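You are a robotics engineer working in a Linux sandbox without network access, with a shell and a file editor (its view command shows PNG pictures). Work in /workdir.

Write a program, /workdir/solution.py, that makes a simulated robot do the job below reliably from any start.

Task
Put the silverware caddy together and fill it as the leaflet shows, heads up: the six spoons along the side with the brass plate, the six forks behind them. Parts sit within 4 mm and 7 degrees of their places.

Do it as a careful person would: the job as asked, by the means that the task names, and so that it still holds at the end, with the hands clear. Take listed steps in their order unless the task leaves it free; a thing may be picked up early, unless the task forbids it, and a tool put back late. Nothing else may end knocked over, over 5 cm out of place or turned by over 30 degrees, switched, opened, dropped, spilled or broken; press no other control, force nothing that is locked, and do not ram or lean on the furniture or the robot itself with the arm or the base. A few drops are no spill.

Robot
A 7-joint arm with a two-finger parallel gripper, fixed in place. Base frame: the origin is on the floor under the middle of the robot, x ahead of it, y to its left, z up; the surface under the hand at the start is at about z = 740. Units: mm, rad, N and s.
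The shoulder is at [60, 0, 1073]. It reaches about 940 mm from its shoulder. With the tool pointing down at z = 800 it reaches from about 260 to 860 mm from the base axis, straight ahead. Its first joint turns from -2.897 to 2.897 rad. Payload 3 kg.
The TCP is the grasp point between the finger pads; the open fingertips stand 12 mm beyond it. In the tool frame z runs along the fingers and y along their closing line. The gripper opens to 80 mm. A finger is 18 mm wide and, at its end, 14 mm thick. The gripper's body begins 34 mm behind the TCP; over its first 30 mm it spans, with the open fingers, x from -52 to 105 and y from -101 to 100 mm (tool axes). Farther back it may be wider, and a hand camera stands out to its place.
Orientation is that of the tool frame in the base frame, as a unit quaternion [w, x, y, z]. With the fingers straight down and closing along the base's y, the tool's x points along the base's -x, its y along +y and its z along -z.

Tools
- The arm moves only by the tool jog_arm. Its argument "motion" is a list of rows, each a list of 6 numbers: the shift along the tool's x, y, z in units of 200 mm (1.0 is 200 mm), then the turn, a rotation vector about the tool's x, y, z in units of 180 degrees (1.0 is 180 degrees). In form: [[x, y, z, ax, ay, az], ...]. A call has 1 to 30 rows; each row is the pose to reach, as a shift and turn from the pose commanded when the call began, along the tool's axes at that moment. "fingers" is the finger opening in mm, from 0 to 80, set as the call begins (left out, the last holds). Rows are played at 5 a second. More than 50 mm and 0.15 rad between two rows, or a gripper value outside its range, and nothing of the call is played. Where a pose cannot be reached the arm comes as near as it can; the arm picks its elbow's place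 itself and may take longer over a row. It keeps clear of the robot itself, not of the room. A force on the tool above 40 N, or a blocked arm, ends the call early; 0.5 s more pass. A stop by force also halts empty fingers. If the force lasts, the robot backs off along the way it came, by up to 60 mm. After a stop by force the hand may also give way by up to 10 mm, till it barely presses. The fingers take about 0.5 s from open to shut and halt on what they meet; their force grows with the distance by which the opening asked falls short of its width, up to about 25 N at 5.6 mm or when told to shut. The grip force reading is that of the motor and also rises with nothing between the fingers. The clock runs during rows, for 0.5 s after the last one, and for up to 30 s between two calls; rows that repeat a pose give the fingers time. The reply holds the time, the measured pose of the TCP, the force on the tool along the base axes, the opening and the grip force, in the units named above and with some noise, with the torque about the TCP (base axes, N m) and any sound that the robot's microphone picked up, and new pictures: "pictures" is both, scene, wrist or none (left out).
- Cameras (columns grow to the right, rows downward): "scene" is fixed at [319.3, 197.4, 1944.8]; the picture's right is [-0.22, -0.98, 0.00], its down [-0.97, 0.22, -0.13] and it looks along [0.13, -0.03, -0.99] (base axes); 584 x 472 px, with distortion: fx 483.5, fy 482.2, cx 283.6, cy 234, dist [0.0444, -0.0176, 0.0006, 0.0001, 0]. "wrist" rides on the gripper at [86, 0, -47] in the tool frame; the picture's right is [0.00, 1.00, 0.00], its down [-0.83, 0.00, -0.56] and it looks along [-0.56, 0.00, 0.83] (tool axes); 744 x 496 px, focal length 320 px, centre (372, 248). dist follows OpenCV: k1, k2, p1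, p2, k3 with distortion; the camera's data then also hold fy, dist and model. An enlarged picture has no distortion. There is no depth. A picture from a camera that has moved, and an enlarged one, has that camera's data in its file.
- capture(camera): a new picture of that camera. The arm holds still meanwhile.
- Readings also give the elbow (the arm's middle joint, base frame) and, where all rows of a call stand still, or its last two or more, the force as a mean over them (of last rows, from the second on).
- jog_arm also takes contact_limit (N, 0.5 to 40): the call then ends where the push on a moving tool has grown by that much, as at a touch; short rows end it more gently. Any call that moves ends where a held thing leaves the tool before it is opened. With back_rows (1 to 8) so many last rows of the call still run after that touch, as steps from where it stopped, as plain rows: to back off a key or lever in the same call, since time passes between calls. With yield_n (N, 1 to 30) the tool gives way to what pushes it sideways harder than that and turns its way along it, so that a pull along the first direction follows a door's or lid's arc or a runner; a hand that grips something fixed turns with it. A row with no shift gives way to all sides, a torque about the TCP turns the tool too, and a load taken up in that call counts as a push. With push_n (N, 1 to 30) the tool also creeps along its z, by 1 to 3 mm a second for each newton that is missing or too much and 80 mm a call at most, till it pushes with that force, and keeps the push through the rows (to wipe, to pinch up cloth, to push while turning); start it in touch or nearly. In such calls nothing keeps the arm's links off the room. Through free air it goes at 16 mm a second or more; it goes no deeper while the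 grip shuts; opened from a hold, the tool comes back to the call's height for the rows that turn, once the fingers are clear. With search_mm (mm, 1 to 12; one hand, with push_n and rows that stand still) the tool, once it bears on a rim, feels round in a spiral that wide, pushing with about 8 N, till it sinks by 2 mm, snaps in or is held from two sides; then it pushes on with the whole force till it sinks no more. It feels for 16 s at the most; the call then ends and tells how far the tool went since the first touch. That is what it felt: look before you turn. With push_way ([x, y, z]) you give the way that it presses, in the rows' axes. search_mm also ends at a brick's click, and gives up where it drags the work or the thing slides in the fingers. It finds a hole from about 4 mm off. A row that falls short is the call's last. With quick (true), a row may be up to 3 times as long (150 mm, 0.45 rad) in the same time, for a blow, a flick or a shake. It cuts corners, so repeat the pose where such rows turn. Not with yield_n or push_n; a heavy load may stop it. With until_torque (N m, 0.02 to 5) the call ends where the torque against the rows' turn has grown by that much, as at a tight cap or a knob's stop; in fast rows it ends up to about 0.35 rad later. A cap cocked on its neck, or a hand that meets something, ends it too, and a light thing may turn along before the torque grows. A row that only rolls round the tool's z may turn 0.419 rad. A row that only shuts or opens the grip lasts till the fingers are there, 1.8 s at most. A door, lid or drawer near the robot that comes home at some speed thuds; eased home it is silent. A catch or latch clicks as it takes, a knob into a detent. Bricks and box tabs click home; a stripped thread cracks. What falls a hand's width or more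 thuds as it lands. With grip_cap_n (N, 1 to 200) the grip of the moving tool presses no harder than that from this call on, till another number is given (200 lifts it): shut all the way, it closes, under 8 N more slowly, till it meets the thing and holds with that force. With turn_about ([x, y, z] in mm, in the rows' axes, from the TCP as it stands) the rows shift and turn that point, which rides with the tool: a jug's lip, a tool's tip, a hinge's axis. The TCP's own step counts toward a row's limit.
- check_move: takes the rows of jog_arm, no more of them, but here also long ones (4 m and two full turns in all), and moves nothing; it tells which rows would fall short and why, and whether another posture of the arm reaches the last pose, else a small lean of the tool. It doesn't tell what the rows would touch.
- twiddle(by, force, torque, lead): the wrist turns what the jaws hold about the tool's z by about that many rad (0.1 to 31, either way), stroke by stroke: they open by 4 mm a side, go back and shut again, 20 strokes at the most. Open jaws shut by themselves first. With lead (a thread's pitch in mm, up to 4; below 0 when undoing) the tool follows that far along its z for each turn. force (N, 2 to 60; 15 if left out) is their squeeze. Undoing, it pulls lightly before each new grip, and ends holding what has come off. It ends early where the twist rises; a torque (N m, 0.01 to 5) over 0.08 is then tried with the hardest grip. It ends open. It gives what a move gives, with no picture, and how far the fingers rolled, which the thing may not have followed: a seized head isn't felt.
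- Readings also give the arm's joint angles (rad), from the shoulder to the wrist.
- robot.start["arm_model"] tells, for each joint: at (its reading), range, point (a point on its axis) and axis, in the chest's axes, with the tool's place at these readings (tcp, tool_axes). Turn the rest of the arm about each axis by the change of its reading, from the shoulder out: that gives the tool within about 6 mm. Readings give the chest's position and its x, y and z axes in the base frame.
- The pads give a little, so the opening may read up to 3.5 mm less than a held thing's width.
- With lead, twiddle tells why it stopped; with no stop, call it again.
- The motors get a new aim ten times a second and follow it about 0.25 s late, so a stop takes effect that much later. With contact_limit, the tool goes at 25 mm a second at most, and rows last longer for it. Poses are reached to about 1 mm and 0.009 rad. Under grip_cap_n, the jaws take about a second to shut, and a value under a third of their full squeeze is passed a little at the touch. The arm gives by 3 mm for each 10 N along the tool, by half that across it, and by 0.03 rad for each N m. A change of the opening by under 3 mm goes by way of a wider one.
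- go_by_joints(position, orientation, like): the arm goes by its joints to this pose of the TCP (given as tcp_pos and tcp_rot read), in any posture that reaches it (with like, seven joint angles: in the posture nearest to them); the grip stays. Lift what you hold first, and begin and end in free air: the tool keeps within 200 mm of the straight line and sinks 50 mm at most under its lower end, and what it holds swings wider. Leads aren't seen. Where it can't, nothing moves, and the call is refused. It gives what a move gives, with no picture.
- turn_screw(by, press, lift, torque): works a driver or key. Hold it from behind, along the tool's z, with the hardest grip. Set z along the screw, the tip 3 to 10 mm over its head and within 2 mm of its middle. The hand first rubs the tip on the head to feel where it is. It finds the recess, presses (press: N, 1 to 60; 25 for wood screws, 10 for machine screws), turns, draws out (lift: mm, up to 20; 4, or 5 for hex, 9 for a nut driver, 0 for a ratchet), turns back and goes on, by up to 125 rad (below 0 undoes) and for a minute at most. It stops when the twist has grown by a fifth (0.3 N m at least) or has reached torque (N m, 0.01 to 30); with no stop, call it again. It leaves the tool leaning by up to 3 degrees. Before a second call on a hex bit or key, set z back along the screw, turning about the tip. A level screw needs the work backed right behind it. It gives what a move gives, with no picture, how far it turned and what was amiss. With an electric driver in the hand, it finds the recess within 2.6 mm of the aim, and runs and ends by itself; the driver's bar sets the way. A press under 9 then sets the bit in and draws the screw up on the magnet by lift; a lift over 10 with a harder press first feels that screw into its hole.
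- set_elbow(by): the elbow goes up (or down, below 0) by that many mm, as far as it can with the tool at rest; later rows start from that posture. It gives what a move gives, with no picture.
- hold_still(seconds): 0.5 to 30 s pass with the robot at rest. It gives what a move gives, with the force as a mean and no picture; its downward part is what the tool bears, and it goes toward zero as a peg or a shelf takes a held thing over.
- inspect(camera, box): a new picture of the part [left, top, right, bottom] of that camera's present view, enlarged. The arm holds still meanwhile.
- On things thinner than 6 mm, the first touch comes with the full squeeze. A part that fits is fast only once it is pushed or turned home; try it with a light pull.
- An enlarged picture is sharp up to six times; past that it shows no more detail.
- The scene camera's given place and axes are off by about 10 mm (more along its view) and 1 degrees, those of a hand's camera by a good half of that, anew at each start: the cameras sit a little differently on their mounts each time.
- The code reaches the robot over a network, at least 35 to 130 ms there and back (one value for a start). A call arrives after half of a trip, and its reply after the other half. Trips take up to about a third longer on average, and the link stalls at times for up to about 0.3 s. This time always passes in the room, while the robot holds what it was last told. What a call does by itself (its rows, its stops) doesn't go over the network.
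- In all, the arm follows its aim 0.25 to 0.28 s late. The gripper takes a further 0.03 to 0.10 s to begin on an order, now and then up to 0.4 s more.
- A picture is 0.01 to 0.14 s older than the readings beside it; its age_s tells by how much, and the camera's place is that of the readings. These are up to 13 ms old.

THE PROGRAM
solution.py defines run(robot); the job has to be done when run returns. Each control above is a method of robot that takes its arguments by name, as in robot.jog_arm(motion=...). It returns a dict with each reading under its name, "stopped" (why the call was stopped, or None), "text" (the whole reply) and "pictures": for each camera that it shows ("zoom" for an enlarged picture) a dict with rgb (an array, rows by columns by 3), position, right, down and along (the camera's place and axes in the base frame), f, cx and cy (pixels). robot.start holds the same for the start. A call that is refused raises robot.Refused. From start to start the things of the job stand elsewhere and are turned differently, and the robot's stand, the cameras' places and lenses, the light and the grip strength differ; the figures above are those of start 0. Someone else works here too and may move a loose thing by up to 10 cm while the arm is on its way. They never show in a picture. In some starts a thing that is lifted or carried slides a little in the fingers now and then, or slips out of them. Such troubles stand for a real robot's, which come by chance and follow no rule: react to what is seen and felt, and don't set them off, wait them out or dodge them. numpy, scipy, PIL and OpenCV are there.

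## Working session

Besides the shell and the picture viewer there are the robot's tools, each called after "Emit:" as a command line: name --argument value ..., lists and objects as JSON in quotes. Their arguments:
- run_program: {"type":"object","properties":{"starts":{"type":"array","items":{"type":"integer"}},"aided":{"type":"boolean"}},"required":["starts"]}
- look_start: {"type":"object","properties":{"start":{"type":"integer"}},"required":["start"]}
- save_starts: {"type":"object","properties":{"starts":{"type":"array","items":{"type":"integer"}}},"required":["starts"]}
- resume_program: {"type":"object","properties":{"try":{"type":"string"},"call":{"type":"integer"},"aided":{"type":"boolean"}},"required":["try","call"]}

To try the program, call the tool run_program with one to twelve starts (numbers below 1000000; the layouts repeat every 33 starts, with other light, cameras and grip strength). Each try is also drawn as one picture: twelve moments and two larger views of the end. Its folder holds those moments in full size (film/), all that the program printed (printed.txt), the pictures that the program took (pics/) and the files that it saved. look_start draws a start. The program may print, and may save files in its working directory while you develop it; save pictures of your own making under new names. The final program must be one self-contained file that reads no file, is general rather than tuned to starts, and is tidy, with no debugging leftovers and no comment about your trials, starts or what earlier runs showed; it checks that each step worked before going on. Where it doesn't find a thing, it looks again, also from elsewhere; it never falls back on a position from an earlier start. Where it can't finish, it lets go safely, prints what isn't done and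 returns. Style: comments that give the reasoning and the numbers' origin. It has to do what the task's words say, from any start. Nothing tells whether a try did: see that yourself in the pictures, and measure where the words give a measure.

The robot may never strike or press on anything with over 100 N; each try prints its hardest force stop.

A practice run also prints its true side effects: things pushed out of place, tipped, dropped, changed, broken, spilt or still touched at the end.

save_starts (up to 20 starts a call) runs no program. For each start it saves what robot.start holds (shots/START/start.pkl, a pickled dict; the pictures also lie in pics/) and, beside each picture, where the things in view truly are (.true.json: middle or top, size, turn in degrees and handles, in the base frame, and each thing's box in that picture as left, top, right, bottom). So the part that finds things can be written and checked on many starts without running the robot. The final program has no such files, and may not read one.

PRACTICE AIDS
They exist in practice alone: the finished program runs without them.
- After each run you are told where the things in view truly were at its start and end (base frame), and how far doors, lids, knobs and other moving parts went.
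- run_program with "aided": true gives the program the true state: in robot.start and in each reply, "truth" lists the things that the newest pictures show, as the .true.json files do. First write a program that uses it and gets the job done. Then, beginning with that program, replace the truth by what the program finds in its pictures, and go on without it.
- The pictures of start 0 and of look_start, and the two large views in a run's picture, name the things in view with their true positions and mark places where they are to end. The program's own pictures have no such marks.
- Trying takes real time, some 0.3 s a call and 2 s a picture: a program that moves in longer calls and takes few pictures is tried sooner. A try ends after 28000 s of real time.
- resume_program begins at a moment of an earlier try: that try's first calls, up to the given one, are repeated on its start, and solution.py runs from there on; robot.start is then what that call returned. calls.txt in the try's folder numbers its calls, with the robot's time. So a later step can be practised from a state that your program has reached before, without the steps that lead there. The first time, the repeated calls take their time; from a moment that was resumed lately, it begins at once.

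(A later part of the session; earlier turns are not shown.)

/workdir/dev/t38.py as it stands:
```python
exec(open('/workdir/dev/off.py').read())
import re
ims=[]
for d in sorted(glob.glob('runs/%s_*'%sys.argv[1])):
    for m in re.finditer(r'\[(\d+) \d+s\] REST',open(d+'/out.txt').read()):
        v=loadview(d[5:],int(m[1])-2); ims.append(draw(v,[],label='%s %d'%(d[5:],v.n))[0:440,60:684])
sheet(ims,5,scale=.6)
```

Emit:
run_program --starts '[177,178,179,180,182,183,184,185,186,176]' --aided true

```text
start 177: the program ran to its end; ended at 203 s after 71 calls; force stops 0; side effects: none; picture: runs/037_start177/film.png
truly, at the start (base frame, mm): slate caddy base middle [473.0, 511.0, 753.0], turned -43.0 degrees; pine tree end middle [311.0, 402.0, 813.0], turned -51.0 degrees; pine tree end middle [412.0, 316.0, 813.0], turned -43.0 degrees; caddy rail middle [293.0, 622.0, 746.0], turned 45.0 degrees; caddy rail middle [589.0, 318.0, 746.0], turned 42.0 degrees; bistro fork middle [275.0, 686.0, 747.0], turned -45.0 degrees; bistro fork middle [181.0, 655.0, 747.0], turned -43.0 degrees; bistro fork middle [155.0, 689.0, 747.0], turned -45.0 degrees; bistro fork middle [186.0, 787.0, 747.0], turned -46.0 degrees; bistro fork middle [85.0, 751.0, 747.0], turned -43.0 degrees; bistro fork middle [65.0, 818.0, 747.0], turned -35.0 degrees; bistro spoon middle [589.0, 235.0, 747.0], turned -46.0 degrees; bistro spoon middle [623.0, 209.0, 747.0], turned -43.0 degrees; bistro spoon middle [662.0, 179.0, 747.0], turned -45.0 degrees; bistro spoon middle [688.0, 135.0, 747.0], turned -46.0 degrees; bistro spoon middle [723.0, 110.0, 747.0], turned -43.0 degrees
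truly, at the end (base frame, mm): slate caddy base middle [473.0, 511.0, 753.0], turned -43.0 degrees; pine tree end middle [366.0, 611.0, 818.0], turned -133.0 degrees; pine tree end middle [581.0, 411.0, 818.0], turned -133.0 degrees; caddy rail middle [497.0, 536.0, 824.0], turned 137.0 degrees; caddy rail middle [586.0, 327.0, 746.0], turned 46.0 degrees; bistro fork middle [275.0, 686.0, 747.0], turned -45.0 degrees; bistro fork middle [181.0, 655.0, 747.0], turned -43.0 degrees; bistro fork middle [155.0, 689.0, 747.0], turned -45.0 degrees; bistro fork middle [186.0, 787.0, 747.0], turned -46.0 degrees; bistro fork middle [85.0, 751.0, 747.0], turned -43.0 degrees; bistro fork middle [65.0, 818.0, 747.0], turned -35.0 degrees; bistro spoon middle [589.0, 235.0, 747.0], turned -46.0 degrees; bistro spoon middle [623.0, 209.0, 747.0], turned -43.0 degrees; bistro spoon middle [662.0, 179.0, 747.0], turned -45.0 degrees; bistro spoon middle [688.0, 135.0, 747.0], turned -46.0 degrees; bistro spoon middle [723.0, 110.0, 747.0], turned -43.0 degrees

start 178: the program ran to its end; ended at 234 s after 81 calls; force stops 0; side effects: none; picture: runs/037_start178/film.png
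truly, at the start (base frame, mm): slate caddy base middle [524.0, 409.0, 753.0], turned 118.0 degrees; pine tree end middle [339.0, 360.0, 813.0], turned -49.0 degrees; pine tree end middle [463.0, 219.0, 813.0], turned -23.0 degrees; caddy rail middle [329.0, 516.0, 746.0], turned 45.0 degrees; caddy rail middle [629.0, 216.0, 746.0], turned 45.0 degrees; bistro fork middle [248.0, 515.0, 747.0], turned -43.0 degrees; bistro fork middle [214.0, 546.0, 747.0], turned -43.0 degrees; bistro fork middle [190.0, 583.0, 747.0], turned -45.0 degrees; bistro fork middle [152.0, 605.0, 747.0], turned -46.0 degrees; bistro fork middle [120.0, 645.0, 747.0], turned -43.0 degrees; bistro fork middle [88.0, 739.0, 747.0], turned -36.0 degrees; bistro spoon middle [623.0, 137.0, 747.0], turned -46.0 degrees; bistro spoon middle [658.0, 103.0, 747.0], turned -43.0 degrees; bistro spoon middle [697.0, 72.0, 747.0], turned -45.0 degrees; bistro spoon middle [724.0, 29.0, 747.0], turned -46.0 degrees; bistro spoon middle [758.0, 3.0, 747.0], turned -43.0 degrees
truly, at the end (base frame, mm): slate caddy base middle [524.0, 409.0, 753.0], turned 118.0 degrees; pine tree end middle [454.0, 539.0, 818.0], turned -152.0 degrees; pine tree end middle [594.0, 279.0, 818.0], turned 28.0 degrees; caddy rail middle [403.0, 410.0, 746.0], turned 115.0 degrees; caddy rail middle [554.0, 425.0, 824.0], turned 118.0 degrees; bistro fork middle [248.0, 515.0, 747.0], turned -43.0 degrees; bistro fork middle [214.0, 546.0, 747.0], turned -43.0 degrees; bistro fork middle [190.0, 583.0, 747.0], turned -45.0 degrees; bistro fork middle [152.0, 605.0, 747.0], turned -46.0 degrees; bistro fork middle [120.0, 645.0, 747.0], turned -43.0 degrees; bistro fork middle [88.0, 739.0, 747.0], turned -36.0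 degrees; bistro spoon middle [623.0, 137.0, 747.0], turned -46.0 degrees; bistro spoon middle [658.0, 103.0, 747.0], turned -43.0 degrees; bistro spoon middle [697.0, 72.0, 747.0], turned -45.0 degrees; bistro spoon middle [724.0, 29.0, 747.0], turned -46.0 degrees; bistro spoon middle [758.0, 3.0, 747.0], turned -43.0 degrees

start 179: the program ran to its end; ended at 202 s after 72 calls; force stops 0; side effects: none; picture: runs/037_start179/film.png
truly, at the start (base frame, mm): slate caddy base middle [572.0, 459.0, 753.0], turned -62.0 degrees; pine tree end middle [366.0, 405.0, 813.0], turned -52.0 degrees; pine tree end middle [481.0, 248.0, 813.0], turned -8.0 degrees; caddy rail middle [364.0, 551.0, 746.0], turned 45.0 degrees; caddy rail middle [664.0, 251.0, 746.0], turned 45.0 degrees; bistro fork middle [291.0, 562.0, 747.0], turned -44.0 degrees; bistro fork middle [251.0, 584.0, 747.0], turned -43.0 degrees; bistro fork middle [236.0, 630.0, 747.0], turned -45.0 degrees; bistro fork middle [187.0, 640.0, 747.0], turned -46.0 degrees; bistro fork middle [159.0, 679.0, 747.0], turned -46.0 degrees; bistro fork middle [155.0, 788.0, 747.0], turned -60.0 degrees; bistro spoon middle [659.0, 164.0, 747.0], turned -46.0 degrees; bistro spoon middle [694.0, 138.0, 747.0], turned -43.0 degrees; bistro spoon middle [733.0, 108.0, 747.0], turned -45.0 degrees; bistro spoon middle [759.0, 64.0, 747.0], turned -46.0 degrees; bistro spoon middle [793.0, 39.0, 747.0], turned -43.0 degrees
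truly, at the end (base frame, mm): slate caddy base middle [572.0, 459.0, 753.0], turned -62.0 degrees; pine tree end middle [503.0, 589.0, 818.0], turned -153.0 degrees; pine tree end middle [640.0, 328.0, 818.0], turned 28.0 degrees; caddy rail middle [363.0, 549.0, 746.0], turned 45.0 degrees; caddy rail middle [601.0, 474.0, 824.0], turned 118.0 degrees; bistro fork middle [291.0, 562.0, 747.0], turned -44.0 degrees; bistro fork middle [251.0, 584.0, 747.0], turned -43.0 degrees; bistro fork middle [236.0, 630.0, 747.0], turned -45.0 degrees; bistro fork middle [187.0, 640.0, 747.0], turned -46.0 degrees; bistro fork middle [159.0, 679.0, 747.0], turned -46.0 degrees; bistro fork middle [155.0, 788.0, 747.0], turned -60.0 degrees; bistro spoon middle [659.0, 164.0, 747.0], turned -46.0 degrees; bistro spoon middle [694.0, 138.0, 747.0], turned -43.0 degrees; bistro spoon middle [733.0, 108.0, 747.0], turned -45.0 degrees; bistro spoon middle [759.0, 64.0, 747.0], turned -46.0 degrees; bistro spoon middle [793.0, 39.0, 747.0], turned -43.0 degrees

start 180: the program ran to its end; ended at 218 s after 79 calls; force stops 0; side effects: none; picture: runs/037_start180/film.png
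truly, at the start (base frame, mm): slate caddy base middle [499.0, 448.0, 753.0], turned -48.0 degrees; pine tree end middle [340.0, 415.0, 813.0], turned -52.0 degrees; pine tree end middle [444.0, 274.0, 813.0], turned -58.0 degrees; caddy rail middle [335.0, 583.0, 746.0], turned 43.0 degrees; caddy rail middle [666.0, 318.0, 746.0], turned 45.0 degrees; bistro fork middle [267.0, 601.0, 747.0], turned -40.0 degrees; bistro fork middle [208.0, 611.0, 747.0], turned -45.0 degrees; bistro fork middle [190.0, 654.0, 747.0], turned -45.0 degrees; bistro fork middle [152.0, 676.0, 747.0], turned -47.0 degrees; bistro fork middle [121.0, 715.0, 747.0], turned -43.0 degrees; bistro fork middle [126.0, 829.0, 747.0], turned -52.0 degrees; bistro spoon middle [614.0, 193.0, 747.0], turned -47.0 degrees; bistro spoon middle [658.0, 174.0, 747.0], turned -43.0 degrees; bistro spoon middle [697.0, 143.0, 747.0], turned -45.0 degrees; bistro spoon middle [724.0, 100.0, 747.0], turned -47.0 degrees; bistro spoon middle [758.0, 74.0, 747.0], turned -43.0 degrees
truly, at the end (base frame, mm): slate caddy base middle [499.0, 448.0, 753.0], turned -48.0 degrees; pine tree end middle [401.0, 557.0, 818.0], turned -137.0 degrees; pine tree end middle [598.0, 339.0, 818.0], turned -138.0 degrees; caddy rail middle [324.0, 591.0, 746.0], turned 66.0 degrees; caddy rail middle [525.0, 472.0, 824.0], turned 132.0 degrees; bistro fork middle [267.0, 601.0, 747.0], turned -40.0 degrees; bistro fork middle [208.0, 611.0, 747.0], turned -45.0 degrees; bistro fork middle [190.0, 654.0, 747.0], turned -45.0 degrees; bistro fork middle [152.0, 676.0, 747.0], turned -47.0 degrees; bistro fork middle [121.0, 715.0, 747.0], turned -43.0 degrees; bistro fork middle [126.0, 829.0, 747.0], turned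 -52.0 degrees; bistro spoon middle [614.0, 193.0, 747.0], turned -47.0 degrees; bistro spoon middle [658.0, 174.0, 747.0], turned -43.0 degrees; bistro spoon middle [697.0, 143.0, 747.0], turned -45.0 degrees; bistro spoon middle [724.0, 100.0, 747.0], turned -47.0 degrees; bistro spoon middle [758.0, 74.0, 747.0], turned -43.0 degrees

start 182: the program ran to its end; ended at 225 s after 85 calls; force stops 0; side effects: none; picture: runs/037_start182/film.png
truly, at the start (base frame, mm): slate caddy base middle [616.0, 130.0, 753.0], turned -95.0 degrees; pine tree end middle [475.0, 163.0, 813.0], turned -127.0 degrees; pine tree end middle [454.0, 39.0, 813.0], turned -77.0 degrees; caddy rail middle [606.0, 336.0, 746.0], turned -1.0 degrees; caddy rail middle [674.0, -83.0, 746.0], turned -1.0 degrees; bistro fork middle [508.0, 386.0, 747.0], turned -92.0 degrees; bistro fork middle [527.0, 438.0, 747.0], turned -90.0 degrees; bistro fork middle [547.0, 478.0, 747.0], turned -90.0 degrees; bistro fork middle [535.0, 521.0, 747.0], turned -92.0 degrees; bistro fork middle [562.0, 572.0, 747.0], turned -91.0 degrees; bistro fork middle [573.0, 638.0, 747.0], turned -103.0 degrees; bistro spoon middle [532.0, -150.0, 747.0], turned -92.0 degrees; bistro spoon middle [538.0, -193.0, 747.0], turned -88.0 degrees; bistro spoon middle [544.0, -242.0, 747.0], turned -90.0 degrees; bistro spoon middle [532.0, -291.0, 747.0], turned -92.0 degrees; bistro spoon middle [538.0, -334.0, 747.0], turned -88.0 degrees
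truly, at the end (base frame, mm): slate caddy base middle [616.0, 130.0, 753.0], turned -95.0 degrees; pine tree end middle [629.0, 276.0, 818.0], turned 175.0 degrees; pine tree end middle [603.0, -17.0, 818.0], turned 175.0 degrees; caddy rail middle [598.0, 337.0, 746.0], turned -1.0 degrees; caddy rail middle [650.0, 127.0, 824.0], turned 85.0 degrees; bistro fork middle [508.0, 386.0, 747.0], turned -92.0 degrees; bistro fork middle [527.0, 438.0, 747.0], turned -90.0 degrees; bistro fork middle [547.0, 478.0, 747.0], turned -90.0 degrees; bistro fork middle [535.0, 521.0, 747.0], turned -92.0 degrees; bistro fork middle [562.0, 572.0, 747.0], turned -91.0 degrees; bistro fork middle [573.0, 638.0, 747.0], turned -103.0 degrees; bistro spoon middle [532.0, -150.0, 747.0], turned -92.0 degrees; bistro spoon middle [538.0, -193.0, 747.0], turned -88.0 degrees; bistro spoon middle [544.0, -242.0, 747.0], turned -90.0 degrees; bistro spoon middle [532.0, -291.0, 747.0], turned -92.0 degrees; bistro spoon middle [538.0, -334.0, 747.0], turned -88.0 degrees

start 183: the program ran to its end; ended at 210 s after 68 calls; force stops 0; side effects: none; picture: runs/037_start183/film.png
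truly, at the start (base frame, mm): slate caddy base middle [520.0, 416.0, 753.0], turned -40.0 degrees; pine tree end middle [344.0, 379.0, 813.0], turned -42.0 degrees; pine tree end middle [515.0, 239.0, 813.0], turned -53.0 degrees; caddy rail middle [364.0, 551.0, 746.0], turned 45.0 degrees; caddy rail middle [664.0, 251.0, 746.0], turned 45.0 degrees; bistro fork middle [286.0, 550.0, 747.0], turned -46.0 degrees; bistro fork middle [251.0, 584.0, 747.0], turned -43.0 degrees; bistro fork middle [226.0, 619.0, 747.0], turned -45.0 degrees; bistro fork middle [195.0, 655.0, 747.0], turned -47.0 degrees; bistro fork middle [156.0, 680.0, 747.0], turned -43.0 degrees; bistro fork middle [137.0, 774.0, 747.0], turned -42.0 degrees; bistro spoon middle [659.0, 164.0, 747.0], turned -47.0 degrees; bistro spoon middle [694.0, 138.0, 747.0], turned -43.0 degrees; bistro spoon middle [733.0, 108.0, 747.0], turned -45.0 degrees; bistro spoon middle [759.0, 64.0, 747.0], turned -47.0 degrees; bistro spoon middle [793.0, 39.0, 747.0], turned -43.0 degrees
truly, at the end (base frame, mm): slate caddy base middle [520.0, 416.0, 753.0], turned -40.0 degrees; pine tree end middle [407.0, 512.0, 818.0], turned -130.0 degrees; pine tree end middle [632.0, 321.0, 818.0], turned -130.0 degrees; caddy rail middle [336.0, 540.0, 746.0], turned 46.0 degrees; caddy rail middle [511.0, 348.0, 772.0], turned 97.0 degrees; bistro fork middle [286.0, 550.0, 747.0], turned -46.0 degrees; bistro fork middle [251.0, 584.0, 747.0], turned -43.0 degrees; bistro fork middle [226.0, 619.0, 747.0], turned -45.0 degrees; bistro fork middle [195.0, 655.0, 747.0], turned -47.0 degrees; bistro fork middle [156.0, 680.0, 747.0], turned -43.0 degrees; bistro fork middle [137.0, 774.0, 747.0], turned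 -42.0 degrees; bistro spoon middle [659.0, 164.0, 747.0], turned -47.0 degrees; bistro spoon middle [694.0, 138.0, 747.0], turned -43.0 degrees; bistro spoon middle [733.0, 108.0, 747.0], turned -45.0 degrees; bistro spoon middle [759.0, 64.0, 747.0], turned -47.0 degrees; bistro spoon middle [793.0, 39.0, 747.0], turned -43.0 degrees

start 184: the program ran to its end; ended at 236 s after 81 calls; force stops 0; side effects: none; picture: runs/037_start184/film.png
truly, at the start (base frame, mm): slate caddy base middle [396.0, 438.0, 753.0], turned -47.0 degrees; pine tree end middle [278.0, 367.0, 813.0], turned -51.0 degrees; pine tree end middle [374.0, 226.0, 813.0], turned -22.0 degrees; caddy rail middle [241.0, 567.0, 746.0], turned 44.0 degrees; caddy rail middle [512.0, 237.0, 746.0], turned 46.0 degrees; bistro fork middle [160.0, 572.0, 747.0], turned -45.0 degrees; bistro fork middle [110.0, 584.0, 747.0], turned -43.0 degrees; bistro fork middle [84.0, 619.0, 747.0], turned -45.0 degrees; bistro fork middle [55.0, 649.0, 747.0], turned -47.0 degrees; bistro fork middle [29.0, 691.0, 747.0], turned -42.0 degrees; bistro fork middle [20.0, 793.0, 747.0], turned -55.0 degrees; bistro spoon middle [518.0, 164.0, 747.0], turned -46.0 degrees; bistro spoon middle [552.0, 138.0, 747.0], turned -43.0 degrees; bistro spoon middle [591.0, 108.0, 747.0], turned -45.0 degrees; bistro spoon middle [618.0, 64.0, 747.0], turned -46.0 degrees; bistro spoon middle [652.0, 39.0, 747.0], turned -43.0 degrees
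truly, at the end (base frame, mm): slate caddy base middle [396.0, 438.0, 753.0], turned -47.0 degrees; pine tree end middle [296.0, 547.0, 818.0], turned -138.0 degrees; pine tree end middle [495.0, 331.0, 818.0], turned 43.0 degrees; caddy rail middle [402.0, 467.0, 833.0], turned 133.0 degrees; caddy rail middle [371.0, 417.0, 824.0], turned 133.0 degrees; bistro fork middle [160.0, 572.0, 747.0], turned -45.0 degrees; bistro fork middle [110.0, 584.0, 747.0], turned -43.0 degrees; bistro fork middle [84.0, 619.0, 747.0], turned -45.0 degrees; bistro fork middle [55.0, 649.0, 747.0], turned -47.0 degrees; bistro fork middle [29.0, 691.0, 747.0], turned -42.0 degrees; bistro fork middle [20.0, 793.0, 747.0], turned -55.0 degrees; bistro spoon middle [518.0, 164.0, 747.0], turned -46.0 degrees; bistro spoon middle [552.0, 138.0, 747.0], turned -43.0 degrees; bistro spoon middle [591.0, 108.0, 747.0], turned -45.0 degrees; bistro spoon middle [618.0, 64.0, 747.0], turned -46.0 degrees; bistro spoon middle [652.0, 39.0, 747.0], turned -43.0 degrees

start 185: the program ran to its end; ended at 223 s after 77 calls; force stops 0; side effects: none; picture: runs/037_start185/film.png
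truly, at the start (base frame, mm): slate caddy base middle [513.0, 462.0, 753.0], turned 159.0 degrees; pine tree end middle [335.0, 394.0, 813.0], turned -50.0 degrees; pine tree end middle [422.0, 261.0, 813.0], turned -78.0 degrees; caddy rail middle [287.0, 538.0, 746.0], turned 47.0 degrees; caddy rail middle [593.0, 251.0, 746.0], turned 45.0 degrees; bistro fork middle [212.0, 545.0, 747.0], turned -47.0 degrees; bistro fork middle [185.0, 587.0, 747.0], turned -46.0 degrees; bistro fork middle [155.0, 619.0, 747.0], turned -45.0 degrees; bistro fork middle [127.0, 656.0, 747.0], turned -46.0 degrees; bistro fork middle [85.0, 680.0, 747.0], turned -43.0 degrees; bistro fork middle [68.0, 767.0, 747.0], turned -41.0 degrees; bistro spoon middle [595.0, 182.0, 747.0], turned -46.0 degrees; bistro spoon middle [623.0, 138.0, 747.0], turned -43.0 degrees; bistro spoon middle [662.0, 108.0, 747.0], turned -45.0 degrees; bistro spoon middle [688.0, 64.0, 747.0], turned -47.0 degrees; bistro spoon middle [723.0, 39.0, 747.0], turned -43.0 degrees
truly, at the end (base frame, mm): slate caddy base middle [513.0, 462.0, 753.0], turned 159.0 degrees; pine tree end middle [376.0, 515.0, 818.0], turned -111.0 degrees; pine tree end middle [649.0, 408.0, 818.0], turned -111.0 degrees; caddy rail middle [299.0, 538.0, 746.0], turned 44.0 degrees; caddy rail middle [500.0, 430.0, 824.0], turned -21.0 degrees; bistro fork middle [212.0, 545.0, 747.0], turned -47.0 degrees; bistro fork middle [185.0, 587.0, 747.0], turned -46.0 degrees; bistro fork middle [155.0, 619.0, 747.0], turned -45.0 degrees; bistro fork middle [127.0, 656.0, 747.0], turned -46.0 degrees; bistro fork middle [85.0, 680.0, 747.0], turned -43.0 degrees; bistro fork middle [68.0, 767.0, 747.0], turned -41.0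 degrees; bistro spoon middle [595.0, 182.0, 747.0], turned -46.0 degrees; bistro spoon middle [623.0, 138.0, 747.0], turned -43.0 degrees; bistro spoon middle [662.0, 108.0, 747.0], turned -45.0 degrees; bistro spoon middle [688.0, 64.0, 747.0], turned -47.0 degrees; bistro spoon middle [723.0, 39.0, 747.0], turned -43.0 degrees

start 186: the program ran to its end; ended at 210 s after 78 calls; force stops 0; side effects: none; picture: runs/037_start186/film.png
truly, at the start (base frame, mm): slate caddy base middle [493.0, 591.0, 753.0], turned -41.0 degrees; pine tree end middle [336.0, 483.0, 813.0], turned -79.0 degrees; pine tree end middle [436.0, 397.0, 813.0], turned -22.0 degrees; caddy rail middle [313.0, 705.0, 746.0], turned 48.0 degrees; caddy rail middle [588.0, 396.0, 746.0], turned 44.0 degrees; bistro fork middle [212.0, 686.0, 747.0], turned -46.0 degrees; bistro fork middle [181.0, 726.0, 747.0], turned -43.0 degrees; bistro fork middle [155.0, 760.0, 747.0], turned -45.0 degrees; bistro fork middle [108.0, 775.0, 747.0], turned -47.0 degrees; bistro fork middle [96.0, 823.0, 747.0], turned -45.0 degrees; bistro fork middle [28.0, 851.0, 747.0], turned -43.0 degrees; bistro spoon middle [571.0, 295.0, 747.0], turned -43.0 degrees; bistro spoon middle [623.0, 280.0, 747.0], turned -43.0 degrees; bistro spoon middle [662.0, 249.0, 747.0], turned -45.0 degrees; bistro spoon middle [688.0, 206.0, 747.0], turned -46.0 degrees; bistro spoon middle [723.0, 180.0, 747.0], turned -43.0 degrees
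truly, at the end (base frame, mm): slate caddy base middle [493.0, 591.0, 753.0], turned -41.0 degrees; pine tree end middle [382.0, 688.0, 818.0], turned -131.0 degrees; pine tree end middle [604.0, 495.0, 818.0], turned 49.0 degrees; caddy rail middle [515.0, 617.0, 824.0], turned 139.0 degrees; caddy rail middle [611.0, 406.0, 746.0], turned 56.0 degrees; bistro fork middle [212.0, 686.0, 747.0], turned -46.0 degrees; bistro fork middle [181.0, 726.0, 747.0], turned -43.0 degrees; bistro fork middle [155.0, 760.0, 747.0], turned -45.0 degrees; bistro fork middle [108.0, 775.0, 747.0], turned -47.0 degrees; bistro fork middle [96.0, 823.0, 747.0], turned -45.0 degrees; bistro fork middle [28.0, 851.0, 747.0], turned -43.0 degrees; bistro spoon middle [571.0, 294.0, 747.0], turned -41.0 degrees; bistro spoon middle [623.0, 280.0, 747.0], turned -43.0 degrees; bistro spoon middle [662.0, 249.0, 747.0], turned -45.0 degrees; bistro spoon middle [688.0, 206.0, 747.0], turned -46.0 degrees; bistro spoon middle [723.0, 180.0, 747.0], turned -43.0 degrees

start 176: the program ran to its end; ended at 242 s after 87 calls; force stops 0; side effects: none; picture: runs/037_start176/film.png
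truly, at the start (base frame, mm): slate caddy base middle [450.0, 409.0, 753.0], turned 150.0 degrees; pine tree end middle [252.0, 344.0, 813.0], turned -59.0 degrees; pine tree end middle [399.0, 244.0, 813.0], turned -38.0 degrees; caddy rail middle [310.0, 567.0, 746.0], turned 45.0 degrees; caddy rail middle [570.0, 224.0, 746.0], turned 43.0 degrees; bistro fork middle [186.0, 519.0, 747.0], turned -47.0 degrees; bistro fork middle [145.0, 549.0, 747.0], turned -43.0 degrees; bistro fork middle [120.0, 583.0, 747.0], turned -45.0 degrees; bistro fork middle [87.0, 611.0, 747.0], turned -44.0 degrees; bistro fork middle [37.0, 631.0, 747.0], turned -43.0 degrees; bistro fork middle [56.0, 752.0, 747.0], turned -42.0 degrees; bistro spoon middle [553.0, 129.0, 747.0], turned -47.0 degrees; bistro spoon middle [587.0, 103.0, 747.0], turned -43.0 degrees; bistro spoon middle [627.0, 72.0, 747.0], turned -45.0 degrees; bistro spoon middle [653.0, 29.0, 747.0], turned -47.0 degrees; bistro spoon middle [687.0, 3.0, 747.0], turned -43.0 degrees
truly, at the end (base frame, mm): slate caddy base middle [450.0, 409.0, 753.0], turned 150.0 degrees; pine tree end middle [323.0, 482.0, 818.0], turned -120.0 degrees; pine tree end middle [578.0, 336.0, 818.0], turned -120.0 degrees; caddy rail middle [255.0, 582.0, 746.0], turned 47.0 degrees; caddy rail middle [467.0, 353.0, 772.0], turned 127.0 degrees; bistro fork middle [166.0, 534.0, 747.0], turned -39.0 degrees; bistro fork middle [143.0, 550.0, 748.0], turned -45.0 degrees; bistro fork middle [120.0, 583.0, 747.0], turned -45.0 degrees; bistro fork middle [87.0, 611.0, 747.0], turned -44.0 degrees; bistro fork middle [37.0, 631.0, 747.0], turned -43.0 degrees; bistro fork middle [56.0, 752.0, 747.0], turned -42.0 degrees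; bistro spoon middle [553.0, 129.0, 747.0], turned -47.0 degrees; bistro spoon middle [587.0, 103.0, 747.0], turned -43.0 degrees; bistro spoon middle [627.0, 72.0, 747.0], turned -45.0 degrees; bistro spoon middle [653.0, 29.0, 747.0], turned -47.0 degrees; bistro spoon middle [687.0, 3.0, 747.0], turned -43.0 degrees
```

```bash
cd /workdir; grep -E "DROP|REST|Error|\] the " runs/037*/out.txt | cut -c10-190; sed -i 's/\[0:400,110:634\]/[0:440,60:684]/; s/scale=.72/scale=.6/' dev/t38.py; python3 dev/t38.py 037
```

```text
start176/out.txt:[64 183s] DROP rail 16 24 [465.65 354.15 915.38]
start176/out.txt:[66 186s] the move was stopped in row 1: the held thing left the tool
start176/out.txt:[70 197s] REST [('rail', [310.0, 567.0, 746.0], 45.0, 0), ('rail', [467.0, 353.0, 772.0], 127.0, 0)]
start176/out.txt:[79 225s] DROP rail 7 24 [334.31 540.6  918.03]
start176/out.txt:[81 228s] the move was stopped in row 1: the held thing left the tool
start176/out.txt:[85 238s] REST [('rail', [255.0, 582.0, 746.0], 47.0, 0), ('rail', [467.0, 353.0, 772.0], 127.0, 0)]
start177/out.txt:[63 187s] DROP rail 5 22 [591.06 316.49 916.33]
start177/out.txt:[65 189s] the move was stopped in row 1: the held thing left the tool
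start177/out.txt:[69 199s] REST [('rail', [497.0, 536.0, 824.0], 137.0, 0), ('rail', [586.0, 327.0, 746.0], 46.0, 0)]
start178/out.txt:[57 172s] DROP rail 13 20 [463.1 424.4 917.1]
start178/out.txt:[59 174s] the move was stopped in row 1: the held thing left the tool
start178/out.txt:[63 186s] REST [('rail', [403.0, 410.0, 746.0], 115.0, 180), ('rail', [629.0, 216.0, 746.0], 45.0, 0)]
start178/out.txt:[73 216s] DROP rail 17 20 [552.59 426.46 887.2 ]
start178/out.txt:[75 219s] the move was stopped in row 1: the held thing left the tool
start178/out.txt:[79 230s] REST [('rail', [403.0, 410.0, 746.0], 115.0, 180), ('rail', [554.0, 425.0, 824.0], 118.0, 0)]
start179/out.txt:[49 145s] DROP rail 19 20 [600.79 472.56 858.07]
start179/out.txt:[51 148s] the move was stopped in row 1: the held thing left the tool
start179/out.txt:[55 159s] REST [('rail', [364.0, 551.0, 746.0], 45.0, 0), ('rail', [601.0, 474.0, 824.0], 118.0, 0)]
start179/out.txt:[64 186s] DROP rail 3 20 [364.63 550.21 879.  ]
start179/out.txt:[66 189s] the move was stopped in row 1: the held thing left the tool
start179/out.txt:[70 198s] REST [('rail', [363.0, 549.0, 746.0], 45.0, 0), ('rail', [601.0, 474.0, 824.0], 118.0, 0)]
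start180/out.txt:[71 202s] DROP rail 8 22 [378.09 569.23 917.04]
start180/out.txt:[73 205s] the move was stopped in row 1: the held thing left the tool
start180/out.txt:[77 214s] REST [('rail', [324.0, 591.0, 746.0], 66.0, 180), ('rail', [525.0, 472.0, 824.0], 132.0, 0)]
start182/out.txt:[60 163s] DROP rail 20 21 [648.39 127.   857.87]
start182/out.txt:[62 166s] the move was stopped in row 1: the held thing left the tool
start182/out.txt:[66 178s] REST [('rail', [606.0, 336.0, 746.0], -1.0, 0), ('rail', [650.0, 127.0, 824.0], 85.0, 0)]
start182/out.txt:[77 208s] DROP rail 4 21 [605.09 335.52 915.26]
start182/out.txt:[79 211s] the move was stopped in row 1: the held thing left the tool
start182/out.txt:[83 220s] REST [('rail', [598.0, 337.0, 746.0], -1.0, 0), ('rail', [650.0, 127.0, 824.0], 85.0, 0)]
start183/out.txt:[53 162s] the rail has been moved
start183/out.txt:[60 192s] DROP rail 12 22 [572.24 355.   917.69]
start183/out.txt:[62 195s] the move was stopped in row 1: the held thing left the tool
start183/out.txt:[66 205s] REST [('rail', [336.0, 540.0, 746.0], 46.0, 0), ('rail', [511.0, 348.0, 772.0], 97.0, 0)]
start184/out.txt:[58 170s] DROP rail 17 22 [421.2  459.38 915.85]
start184/out.txt:[60 173s] the move was stopped in row 1: the held thing left the tool
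start184/out.txt:[64 186s] REST [('rail', [402.0, 467.0, 833.0], 133.0, 90), ('rail', [512.0, 237.0, 746.0], 46.0, 0)]
start184/out.txt:[73 218s] DROP rail 18 21 [370.21 413.57 888.25]
start184/out.txt:[75 220s] the move was stopped in row 1: the held thing left the tool
start184/out.txt:[79 232s] REST [('rail', [402.0, 467.0, 833.0], 133.0, 90), ('rail', [371.0, 417.0, 824.0], 133.0, 0)]
start185/out.txt:[69 206s] DROP rail 5 19 [286.86 538.21 917.4 ]
start185/out.txt:[71 209s] the move was stopped in row 1: the held thing left the tool
start185/out.txt:[75 218s] REST [('rail', [299.0, 538.0, 746.0], 44.0, 0), ('rail', [500.0, 430.0, 824.0], -21.0, 0)]
start186/out.txt:[70 193s] DROP rail 7 22 [572.89 428.43 917.28]
start186/out.txt:[72 196s] the move was stopped in row 1: the held thing left the tool
start186/out.txt:[76 206s] REST [('rail', [515.0, 617.0, 824.0], 139.0, 0), ('rail', [611.0, 406.0, 746.0], 56.0, 0)]
```

View /workdir/dev/m.png

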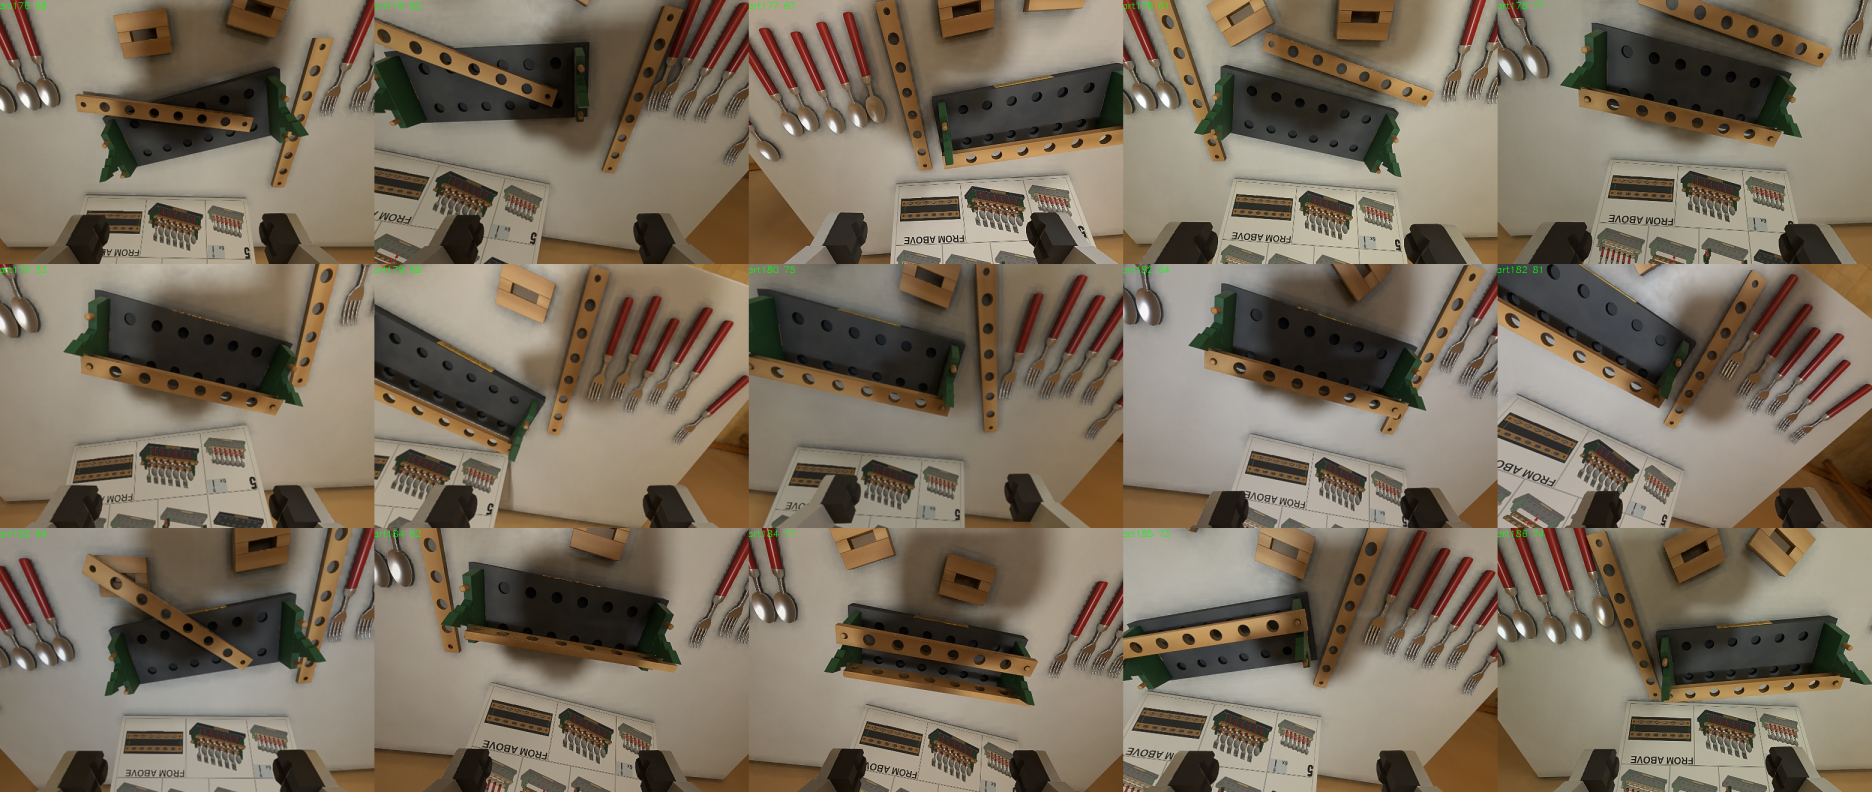

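```bash
cd /workdir; ls; ls dev; wc -l src/*; cat src/a_kit.py
```

```text
dev
pics
runs
shots
solution.py
src
src_021
src_023
src_025
src_032
src_034
start0
build.sh
cls.pkl
cues.pkl
drop.py
e1.py
e10.py
e2.py
e3.py
e4.py
e5.py
e6.py
e7.py
e8.py
e9.py
heldsets.pkl
lay.py
lint.py
list.py
m.png
m1.png
m2.py
m3.py
main.py
main2.py
meas.py
mont.py
mounts.pkl
moved.py
off.py
rep.py
rep.sh
scenes.png
show.py
sim.py
solution_026.py
src_pinch
sub.py
t1.py
t10.py
t11.py
t12.py
t13.py
t14.py
t15.py
t16.py
t17.py
t18.py
t19.py
t2.py
t20.py
t21.py
t22.py
t23.py
t24.py
t25.py
t26.py
t27.py
t28.py
t29.py
t3.py
t30.py
t31.py
t32.py
t33.py
t34.py
t35.py
t36.py
t37.py
t38.py
t4.py
t5.py
t6.py
t7.py
t8.py
t9.py
wrap.py
x1.py
x2.py
x3.py
x4.py
x5.py
x6.py
x7.py
xlib.py
  303 src/a_kit.py
  435 src/b_see.py
  228 src/c_arm.py
  295 src/d_job.py
  166 src/e_hands.py
  423 src/f_job.py
 1850 total
"""Build the silverware caddy and fill it, in the order of the leaflet.

The hand camera is first calibrated on the caddy's base. Then the two ends go
into the slots, the two rails onto the pegs, the forks into the row away from
the brass plate and the spoons into the row beside it.

Cutlery lies flat but has to go in upright, and between the rows there is no
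room for a level hand. So each piece is taken by its handle, stood up in a
corner hole that a level hand can reach, taken again from above by its head,
and set in its place from there.

Every part is looked for afresh before it is gripped, measured in the hand
before it is fitted, and looked at in its place afterwards.

Lengths are in mm. Poses are 4 x 4 matrices in the robot's base frame.
"""

import itertools

import cv2
import numpy as np
from scipy.ndimage import map_coordinates
from scipy.spatial import ConvexHull
from scipy.spatial.transform import Rotation

UP = np.array([0.0, 0.0, 1.0])


class Trouble(Exception):
    """A step did not go as planned; the message says what was seen or felt."""


# ---------------------------------------------------------------- poses

def shift(x=0.0, y=0.0, z=0.0):
    pose = np.eye(4)
    pose[:3, 3] = x, y, z
    return pose


def turn(x=0.0, y=0.0, z=0.0):
    """Rotation by a rotation vector in degrees."""
    pose = np.eye(4)
    pose[:3, :3] = Rotation.from_rotvec([x, y, z], degrees=True).as_matrix()
    return pose


def twist(six):
    """Pose from a shift in mm and a rotation vector in degrees."""
    return shift(*six[:3]) @ turn(*six[3:])


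def inverse(pose):
    return np.linalg.inv(pose)


def carry(pose, points):
    """Points given in the frame of the pose, in the outer frame."""
    return np.asarray(points, float) @ pose[:3, :3].T + pose[:3, 3]


def rotation_vector(pose):
    return Rotation.from_matrix(pose[:3, :3]).as_rotvec(degrees=True)


def norm(vectors):
    return np.linalg.norm(vectors, axis=-1)


def wrap(angle, period=360.0):
    return (angle + period / 2) % period - period / 2


def heading(vector):
    return np.degrees(np.arctan2(vector[1], vector[0]))


def direction(angle):
    return turn(z=angle)[:3, 0]


def angle_between(a, b):
    return np.degrees(np.arctan2(norm(np.cross(a, b)), np.dot(a, b)))


def placed_at(pose, point):
    """The same orientation at another point."""
    return shift(*(point - pose[:3, 3])) @ pose


# ---------------------------------------------------------------- the kit
# All sizes were measured on the parts in enlarged, rectified pictures.

# Weights on red, green and blue that make a surface stand out from its
# surroundings. They are used on differences across an edge, so that neither
# the brightness nor the colour cast of a camera matters.
RED = np.array([1.0, -1.0, 0.0])
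CRIMSON = np.array([1.0, -1.5, 0.5])    # red paint, but not orange wood
GREEN = np.array([-1.0, 1.0, 0.0])
WOOD = np.array([1.0, 0.0, -1.0])
DARK = np.array([-1.0, -1.0, -1.0]) / 3
PINE = np.array([GREEN, DARK / 3])      # either will do: at a glancing angle the green paint is just dark


class Solid:
    """A convex lump of a part: its faces, and points along its edges."""

    def __init__(self, corners, colour=None, spacing=3.0):
        corners = np.array(corners, float)
        hull = ConvexHull(corners)
        self.colour = colour
        self.corners = corners[hull.vertices]
        self.faces = np.unique(hull.equations.round(4), axis=0)
        rows = []
        for face, neighbours in enumerate(hull.neighbors):
            for k, other in enumerate(neighbours):
                first, second = hull.equations[[face, other], :3]
                if other < face or first @ second > 0.9999:
                    continue
                a, b = corners[np.delete(hull.simplices[face], k)]
                count = int(np.ceil(norm(b - a) / spacing))
                for part in (np.arange(count) + 0.5) / count:
                    rows.append([a + part * (b - a), (b - a) / norm(b - a), first, second])
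        self.points, self.tangents, self.first, self.second = np.array(rows).transpose(1, 0, 2)

    def entry(self, eye, points, margin=0.0):
        """Where rays from the eye enter the solid: 1 at their point, inf for a miss."""
        room = margin - (self.faces[:, :3] @ eye + self.faces[:, 3])
        rate = (points - eye) @ self.faces[:, :3].T
        crossing = room / np.where(abs(rate) < 1e-9, 1e-9, rate)
        enter = np.where(rate < 0, crossing, 0.0).max(1)
        leave = np.where(rate < 0, np.inf, crossing).min(1)
        return np.where(enter < leave, enter, np.inf)


class Shape:
    """A part: convex solids, and the rims of the holes in its top face."""

    def __init__(self, solids, rims=()):
        self.solids = solids
        self.corners = np.vstack([solid.corners for solid in solids])
        self.points = np.vstack([self.corners] + [solid.points for solid in solids])
        self.low, self.high = self.corners.min(0), self.corners.max(0)
        self.middle = (self.low + self.high) / 2
        self.box = Solid(list(itertools.product(*zip(self.low, self.high))), spacing=500)
        self.rims = np.vstack(rims) if rims else np.zeros((0, 2, 3))


def block(xs, ys, zs, colour=None):
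    return Solid(list(itertools.product(xs, ys, zs)), colour)


def lathe(profile, colour=None, x=0.0, sides=20):
    """A round solid along z, from pairs of radius and height."""
    ring = [direction(angle) for angle in np.arange(sides) * 360 / sides]
    return Solid([r * way + [x, 0, z] for r, z in profile for way in ring], colour)


def plate(outline, faces, colour=None):
    """A flat solid, from pairs of half width and height, between two values of y."""
    return Solid([(side * x, y, z) for x, z in outline for side in (-1, 1) for y in faces], colour)


def strip(profile):
    """Sheet steel 1.8 mm thick, from triples of half width, y and height."""
    return Solid([(side * x, y + face, z) for x, y, z in profile for side in (-1, 1) for face in (-0.9, 0.9)])


def round_rim(x, y, z, radius):
    angles = np.arange(20) * 18
    return np.array([[radius * direction(a) + [x, y, z], direction(a + 90)] for a in angles])


def slot_rim(x):
    long = [[[x + side * 6.5, y, 0], [0, 1, 0]] for side in (-1, 1) for y in range(-15, 16, 3)]
    short = [[[x + dx, side * 18.5, 0], [1, 0, 0]] for side in (-1, 1) for dx in (-3, 0, 3)]
    return np.array(long + short, float)


HOLES_X = (-110.0, -66.0, -22.0, 22.0, 66.0, 110.0)   # along the base, 44 apart
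ROW_Y = {"spoon": -34.0, "fork": 34.0}                # the brass plate is on the side of -y
SLOT_X = 147.0
BASE_HEIGHT = 26.0
SOCKET_DEPTH = 12.0
TENON = 15.0
SHOULDER_HEIGHT = 52.0      # the rails rest on the ends this far over the base
PEG_TOP = 69.0
RAIL_THICKNESS = 12.0
HOLDER_HEIGHT = 21.0
HANDLE_RADIUS = 7.5
HANDLE_LENGTH = 94.0
CUTLERY = ("fork", "spoon")

# Each part's kind, x and y on the base, in the order of the leaflet.
PLACES = ([("end", x, 0.0) for x in (-SLOT_X, SLOT_X)] + [("rail", 0.0, ROW_Y[kind]) for kind in CUTLERY]
          + [(kind, x, ROW_Y[kind]) for kind in CUTLERY for x in HOLES_X])
HOLES = PLACES[4:]

# Origin in the middle of the top face.
BASE = Shape([block((-165, 165), (-62, 62), (-BASE_HEIGHT, 0), DARK)],
             [round_rim(x, y, 0, 9.25) for x in HOLES_X for y in ROW_Y.values()]
             + [slot_rim(-SLOT_X), slot_rim(SLOT_X)])

# Origin in the middle of the body's underside, x along its width.
END = Shape([plate([(55.7, 0), (55.7, 12), (48.5, SHOULDER_HEIGHT)], (-6, 6), PINE),
             plate([(17.3, SHOULDER_HEIGHT), (7.7, 73.5)], (-6, 6), PINE),
             plate([(13.8, 73.5), (5, 94.5)], (-6, 6), PINE),
             plate([(9.5, 94.5), (0.2, 119)], (-6, 6), PINE),
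             block((-18, 18), (-6, 6), (-TENON, 0))]
            + [lathe([(4, SHOULDER_HEIGHT), (4, PEG_TOP)], x=y, sides=10) for y in ROW_Y.values()])

# The wooden block that an end stands in at first, in the frame of that end.
HOLDER = Shape([block((-40, 40), (-31, 31), (-HOLDER_HEIGHT, 0))])

# Origin in the middle of the underside, x along its length.
RAIL = Shape([block((-160, 160), (-15, 15), (0, RAIL_THICKNESS), WOOD)],
             [round_rim(x, 0, RAIL_THICKNESS, 9.25) for x in HOLES_X]
             + [round_rim(x, 0, RAIL_THICKNESS, 5) for x in (-SLOT_X, SLOT_X)])

# Origin at the handle's end, z toward the head, the hollow side toward -y.
HANDLE = lathe([(4.5, 0), (6.8, 1.2), (7.4, 3.5), (7.4, HANDLE_LENGTH)], RED)
STEM = [HANDLE, lathe([(7.5, HANDLE_LENGTH), (7.5, 101.3), (6.1, 105.1), (3.9, 107.8)]),
        strip([(2.9, -0.6, 108), (2.9, -0.8, 133)])]
FORK = Shape(STEM + [strip([(4.1, -0.7, 132.5), (9, 0.7, 140.2), (11.7, 1.5, 146), (11.7, 1.7, 154.5)]),
                     strip([(11.7, 1.7, 154.5), (11.4, 0.5, 167)]),
                     strip([(11.4, 0.5, 167), (11.1, -1.9, 178), (10.6, -5, 190)])])
SPOON = Shape(STEM + [Solid([(17.7 * size * x * (1 - 0.07 * z), y, max(156.6 + 28.1 * size * z, 130.2))
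                             for size, y in ((1, -2.8), (1, -0.4), (0.7, 2), (0.35, 4.1))
                             for x, z, _ in map(direction, np.arange(7.5, 360, 15))])])

# A piece on a table at z = 0, hollow side up, its head toward x.
LYING = shift(z=HANDLE_RADIUS) @ turn(z=-90) @ turn(x=-90)

SHAPES = {"base": BASE, "end": END, "holder": HOLDER, "rail": RAIL, "fork": FORK, "spoon": SPOON,
          "handle": Shape(STEM[:2]), "fork head": Shape(FORK.solids[2:]), "spoon head": Shape(SPOON.solids[2:])}


def seat_of(place):
    """The pose, in the base's frame, of the part that belongs in a place."""
    kind, x, y = place
    if kind == "end":
        return shift(x, y) @ turn(z=90)
    return shift(x, y, SHOULDER_HEIGHT if kind == "rail" else -SOCKET_DEPTH)


class Thing:
    """A part, where it is believed to be, and from what distance it was measured (inf: only glimpsed)."""

    def __init__(self, kind, pose):
        self.kind, self.pose, self.distance = kind, pose, np.inf

    @property
    def shape(self):
        return SHAPES[self.kind]

    @property
    def middle(self):
        return carry(self.pose, self.shape.middle)

    @property
    def points(self):
        return carry(self.pose, self.shape.points)

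    def overlaps(self, other):
        """Whether the two can only be one and the same thing, seen twice."""
        if self.kind in CUTLERY and other.kind in CUTLERY:
            apart = carry(inverse(self.pose), carry(other.pose, [0, 0, HANDLE_LENGTH / 2]))
            return norm(apart[:2]) < 12 and abs(apart[2] - HANDLE_LENGTH / 2) < 80
        # An end that is only glimpsed may be taken for a lying one; two holders are 62 mm apart at least.
        if self.kind == other.kind == "end" and norm((self.middle - other.middle)[:2]) < 55:
            return True
        apart = abs(carry(inverse(self.pose), other.middle) - self.shape.middle)
        return self.kind == other.kind and apart[0] < 0.7 * self.shape.high[0] * 2 and norm(apart[1:]) < 25


FINGERTIP = 12.0        # beyond the TCP


def hand_boxes(opening):
    """The hand as boxes in the tool frame, each as its lowest and highest corner.

    Fingertips, body width and camera reach are the robot's data. The fingers
    thicken from 14 to 27 mm toward the body, which is 64 mm deep but for a
    narrow middle; both were read from pictures of the hand.
    """
    boxes = [[(-33, -101, -100), (33, 101, -34)],
             [(-52, -20, -100), (105, 20, -34)],
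             [(-75, -75, -200), (75, 75, -100)]]
    inner = opening / 2
    for half, thick, top, tip in ((9, 14, -7, 12), (10, 20, -15, -7), (11, 27, -34, -15)):
        boxes += [[(-half, inner, top), (half, inner + thick, tip)],
                  [(-half, -inner - thick, top), (half, -inner, tip)]]
    return np.array(boxes, float)


def gap(boxes, pose, points):
    """Least distance of the points from boxes that ride on the pose; below 0 inside."""
    local = carry(inverse(pose), points)
    local = local[norm(local) < 330]
    if not len(local):
        return np.inf
    outside = np.maximum(boxes[:, None, 0] - local, local - boxes[:, None, 1])
    return float((norm(np.maximum(outside, 0)) + np.minimum(outside.max(2), 0)).min())
```

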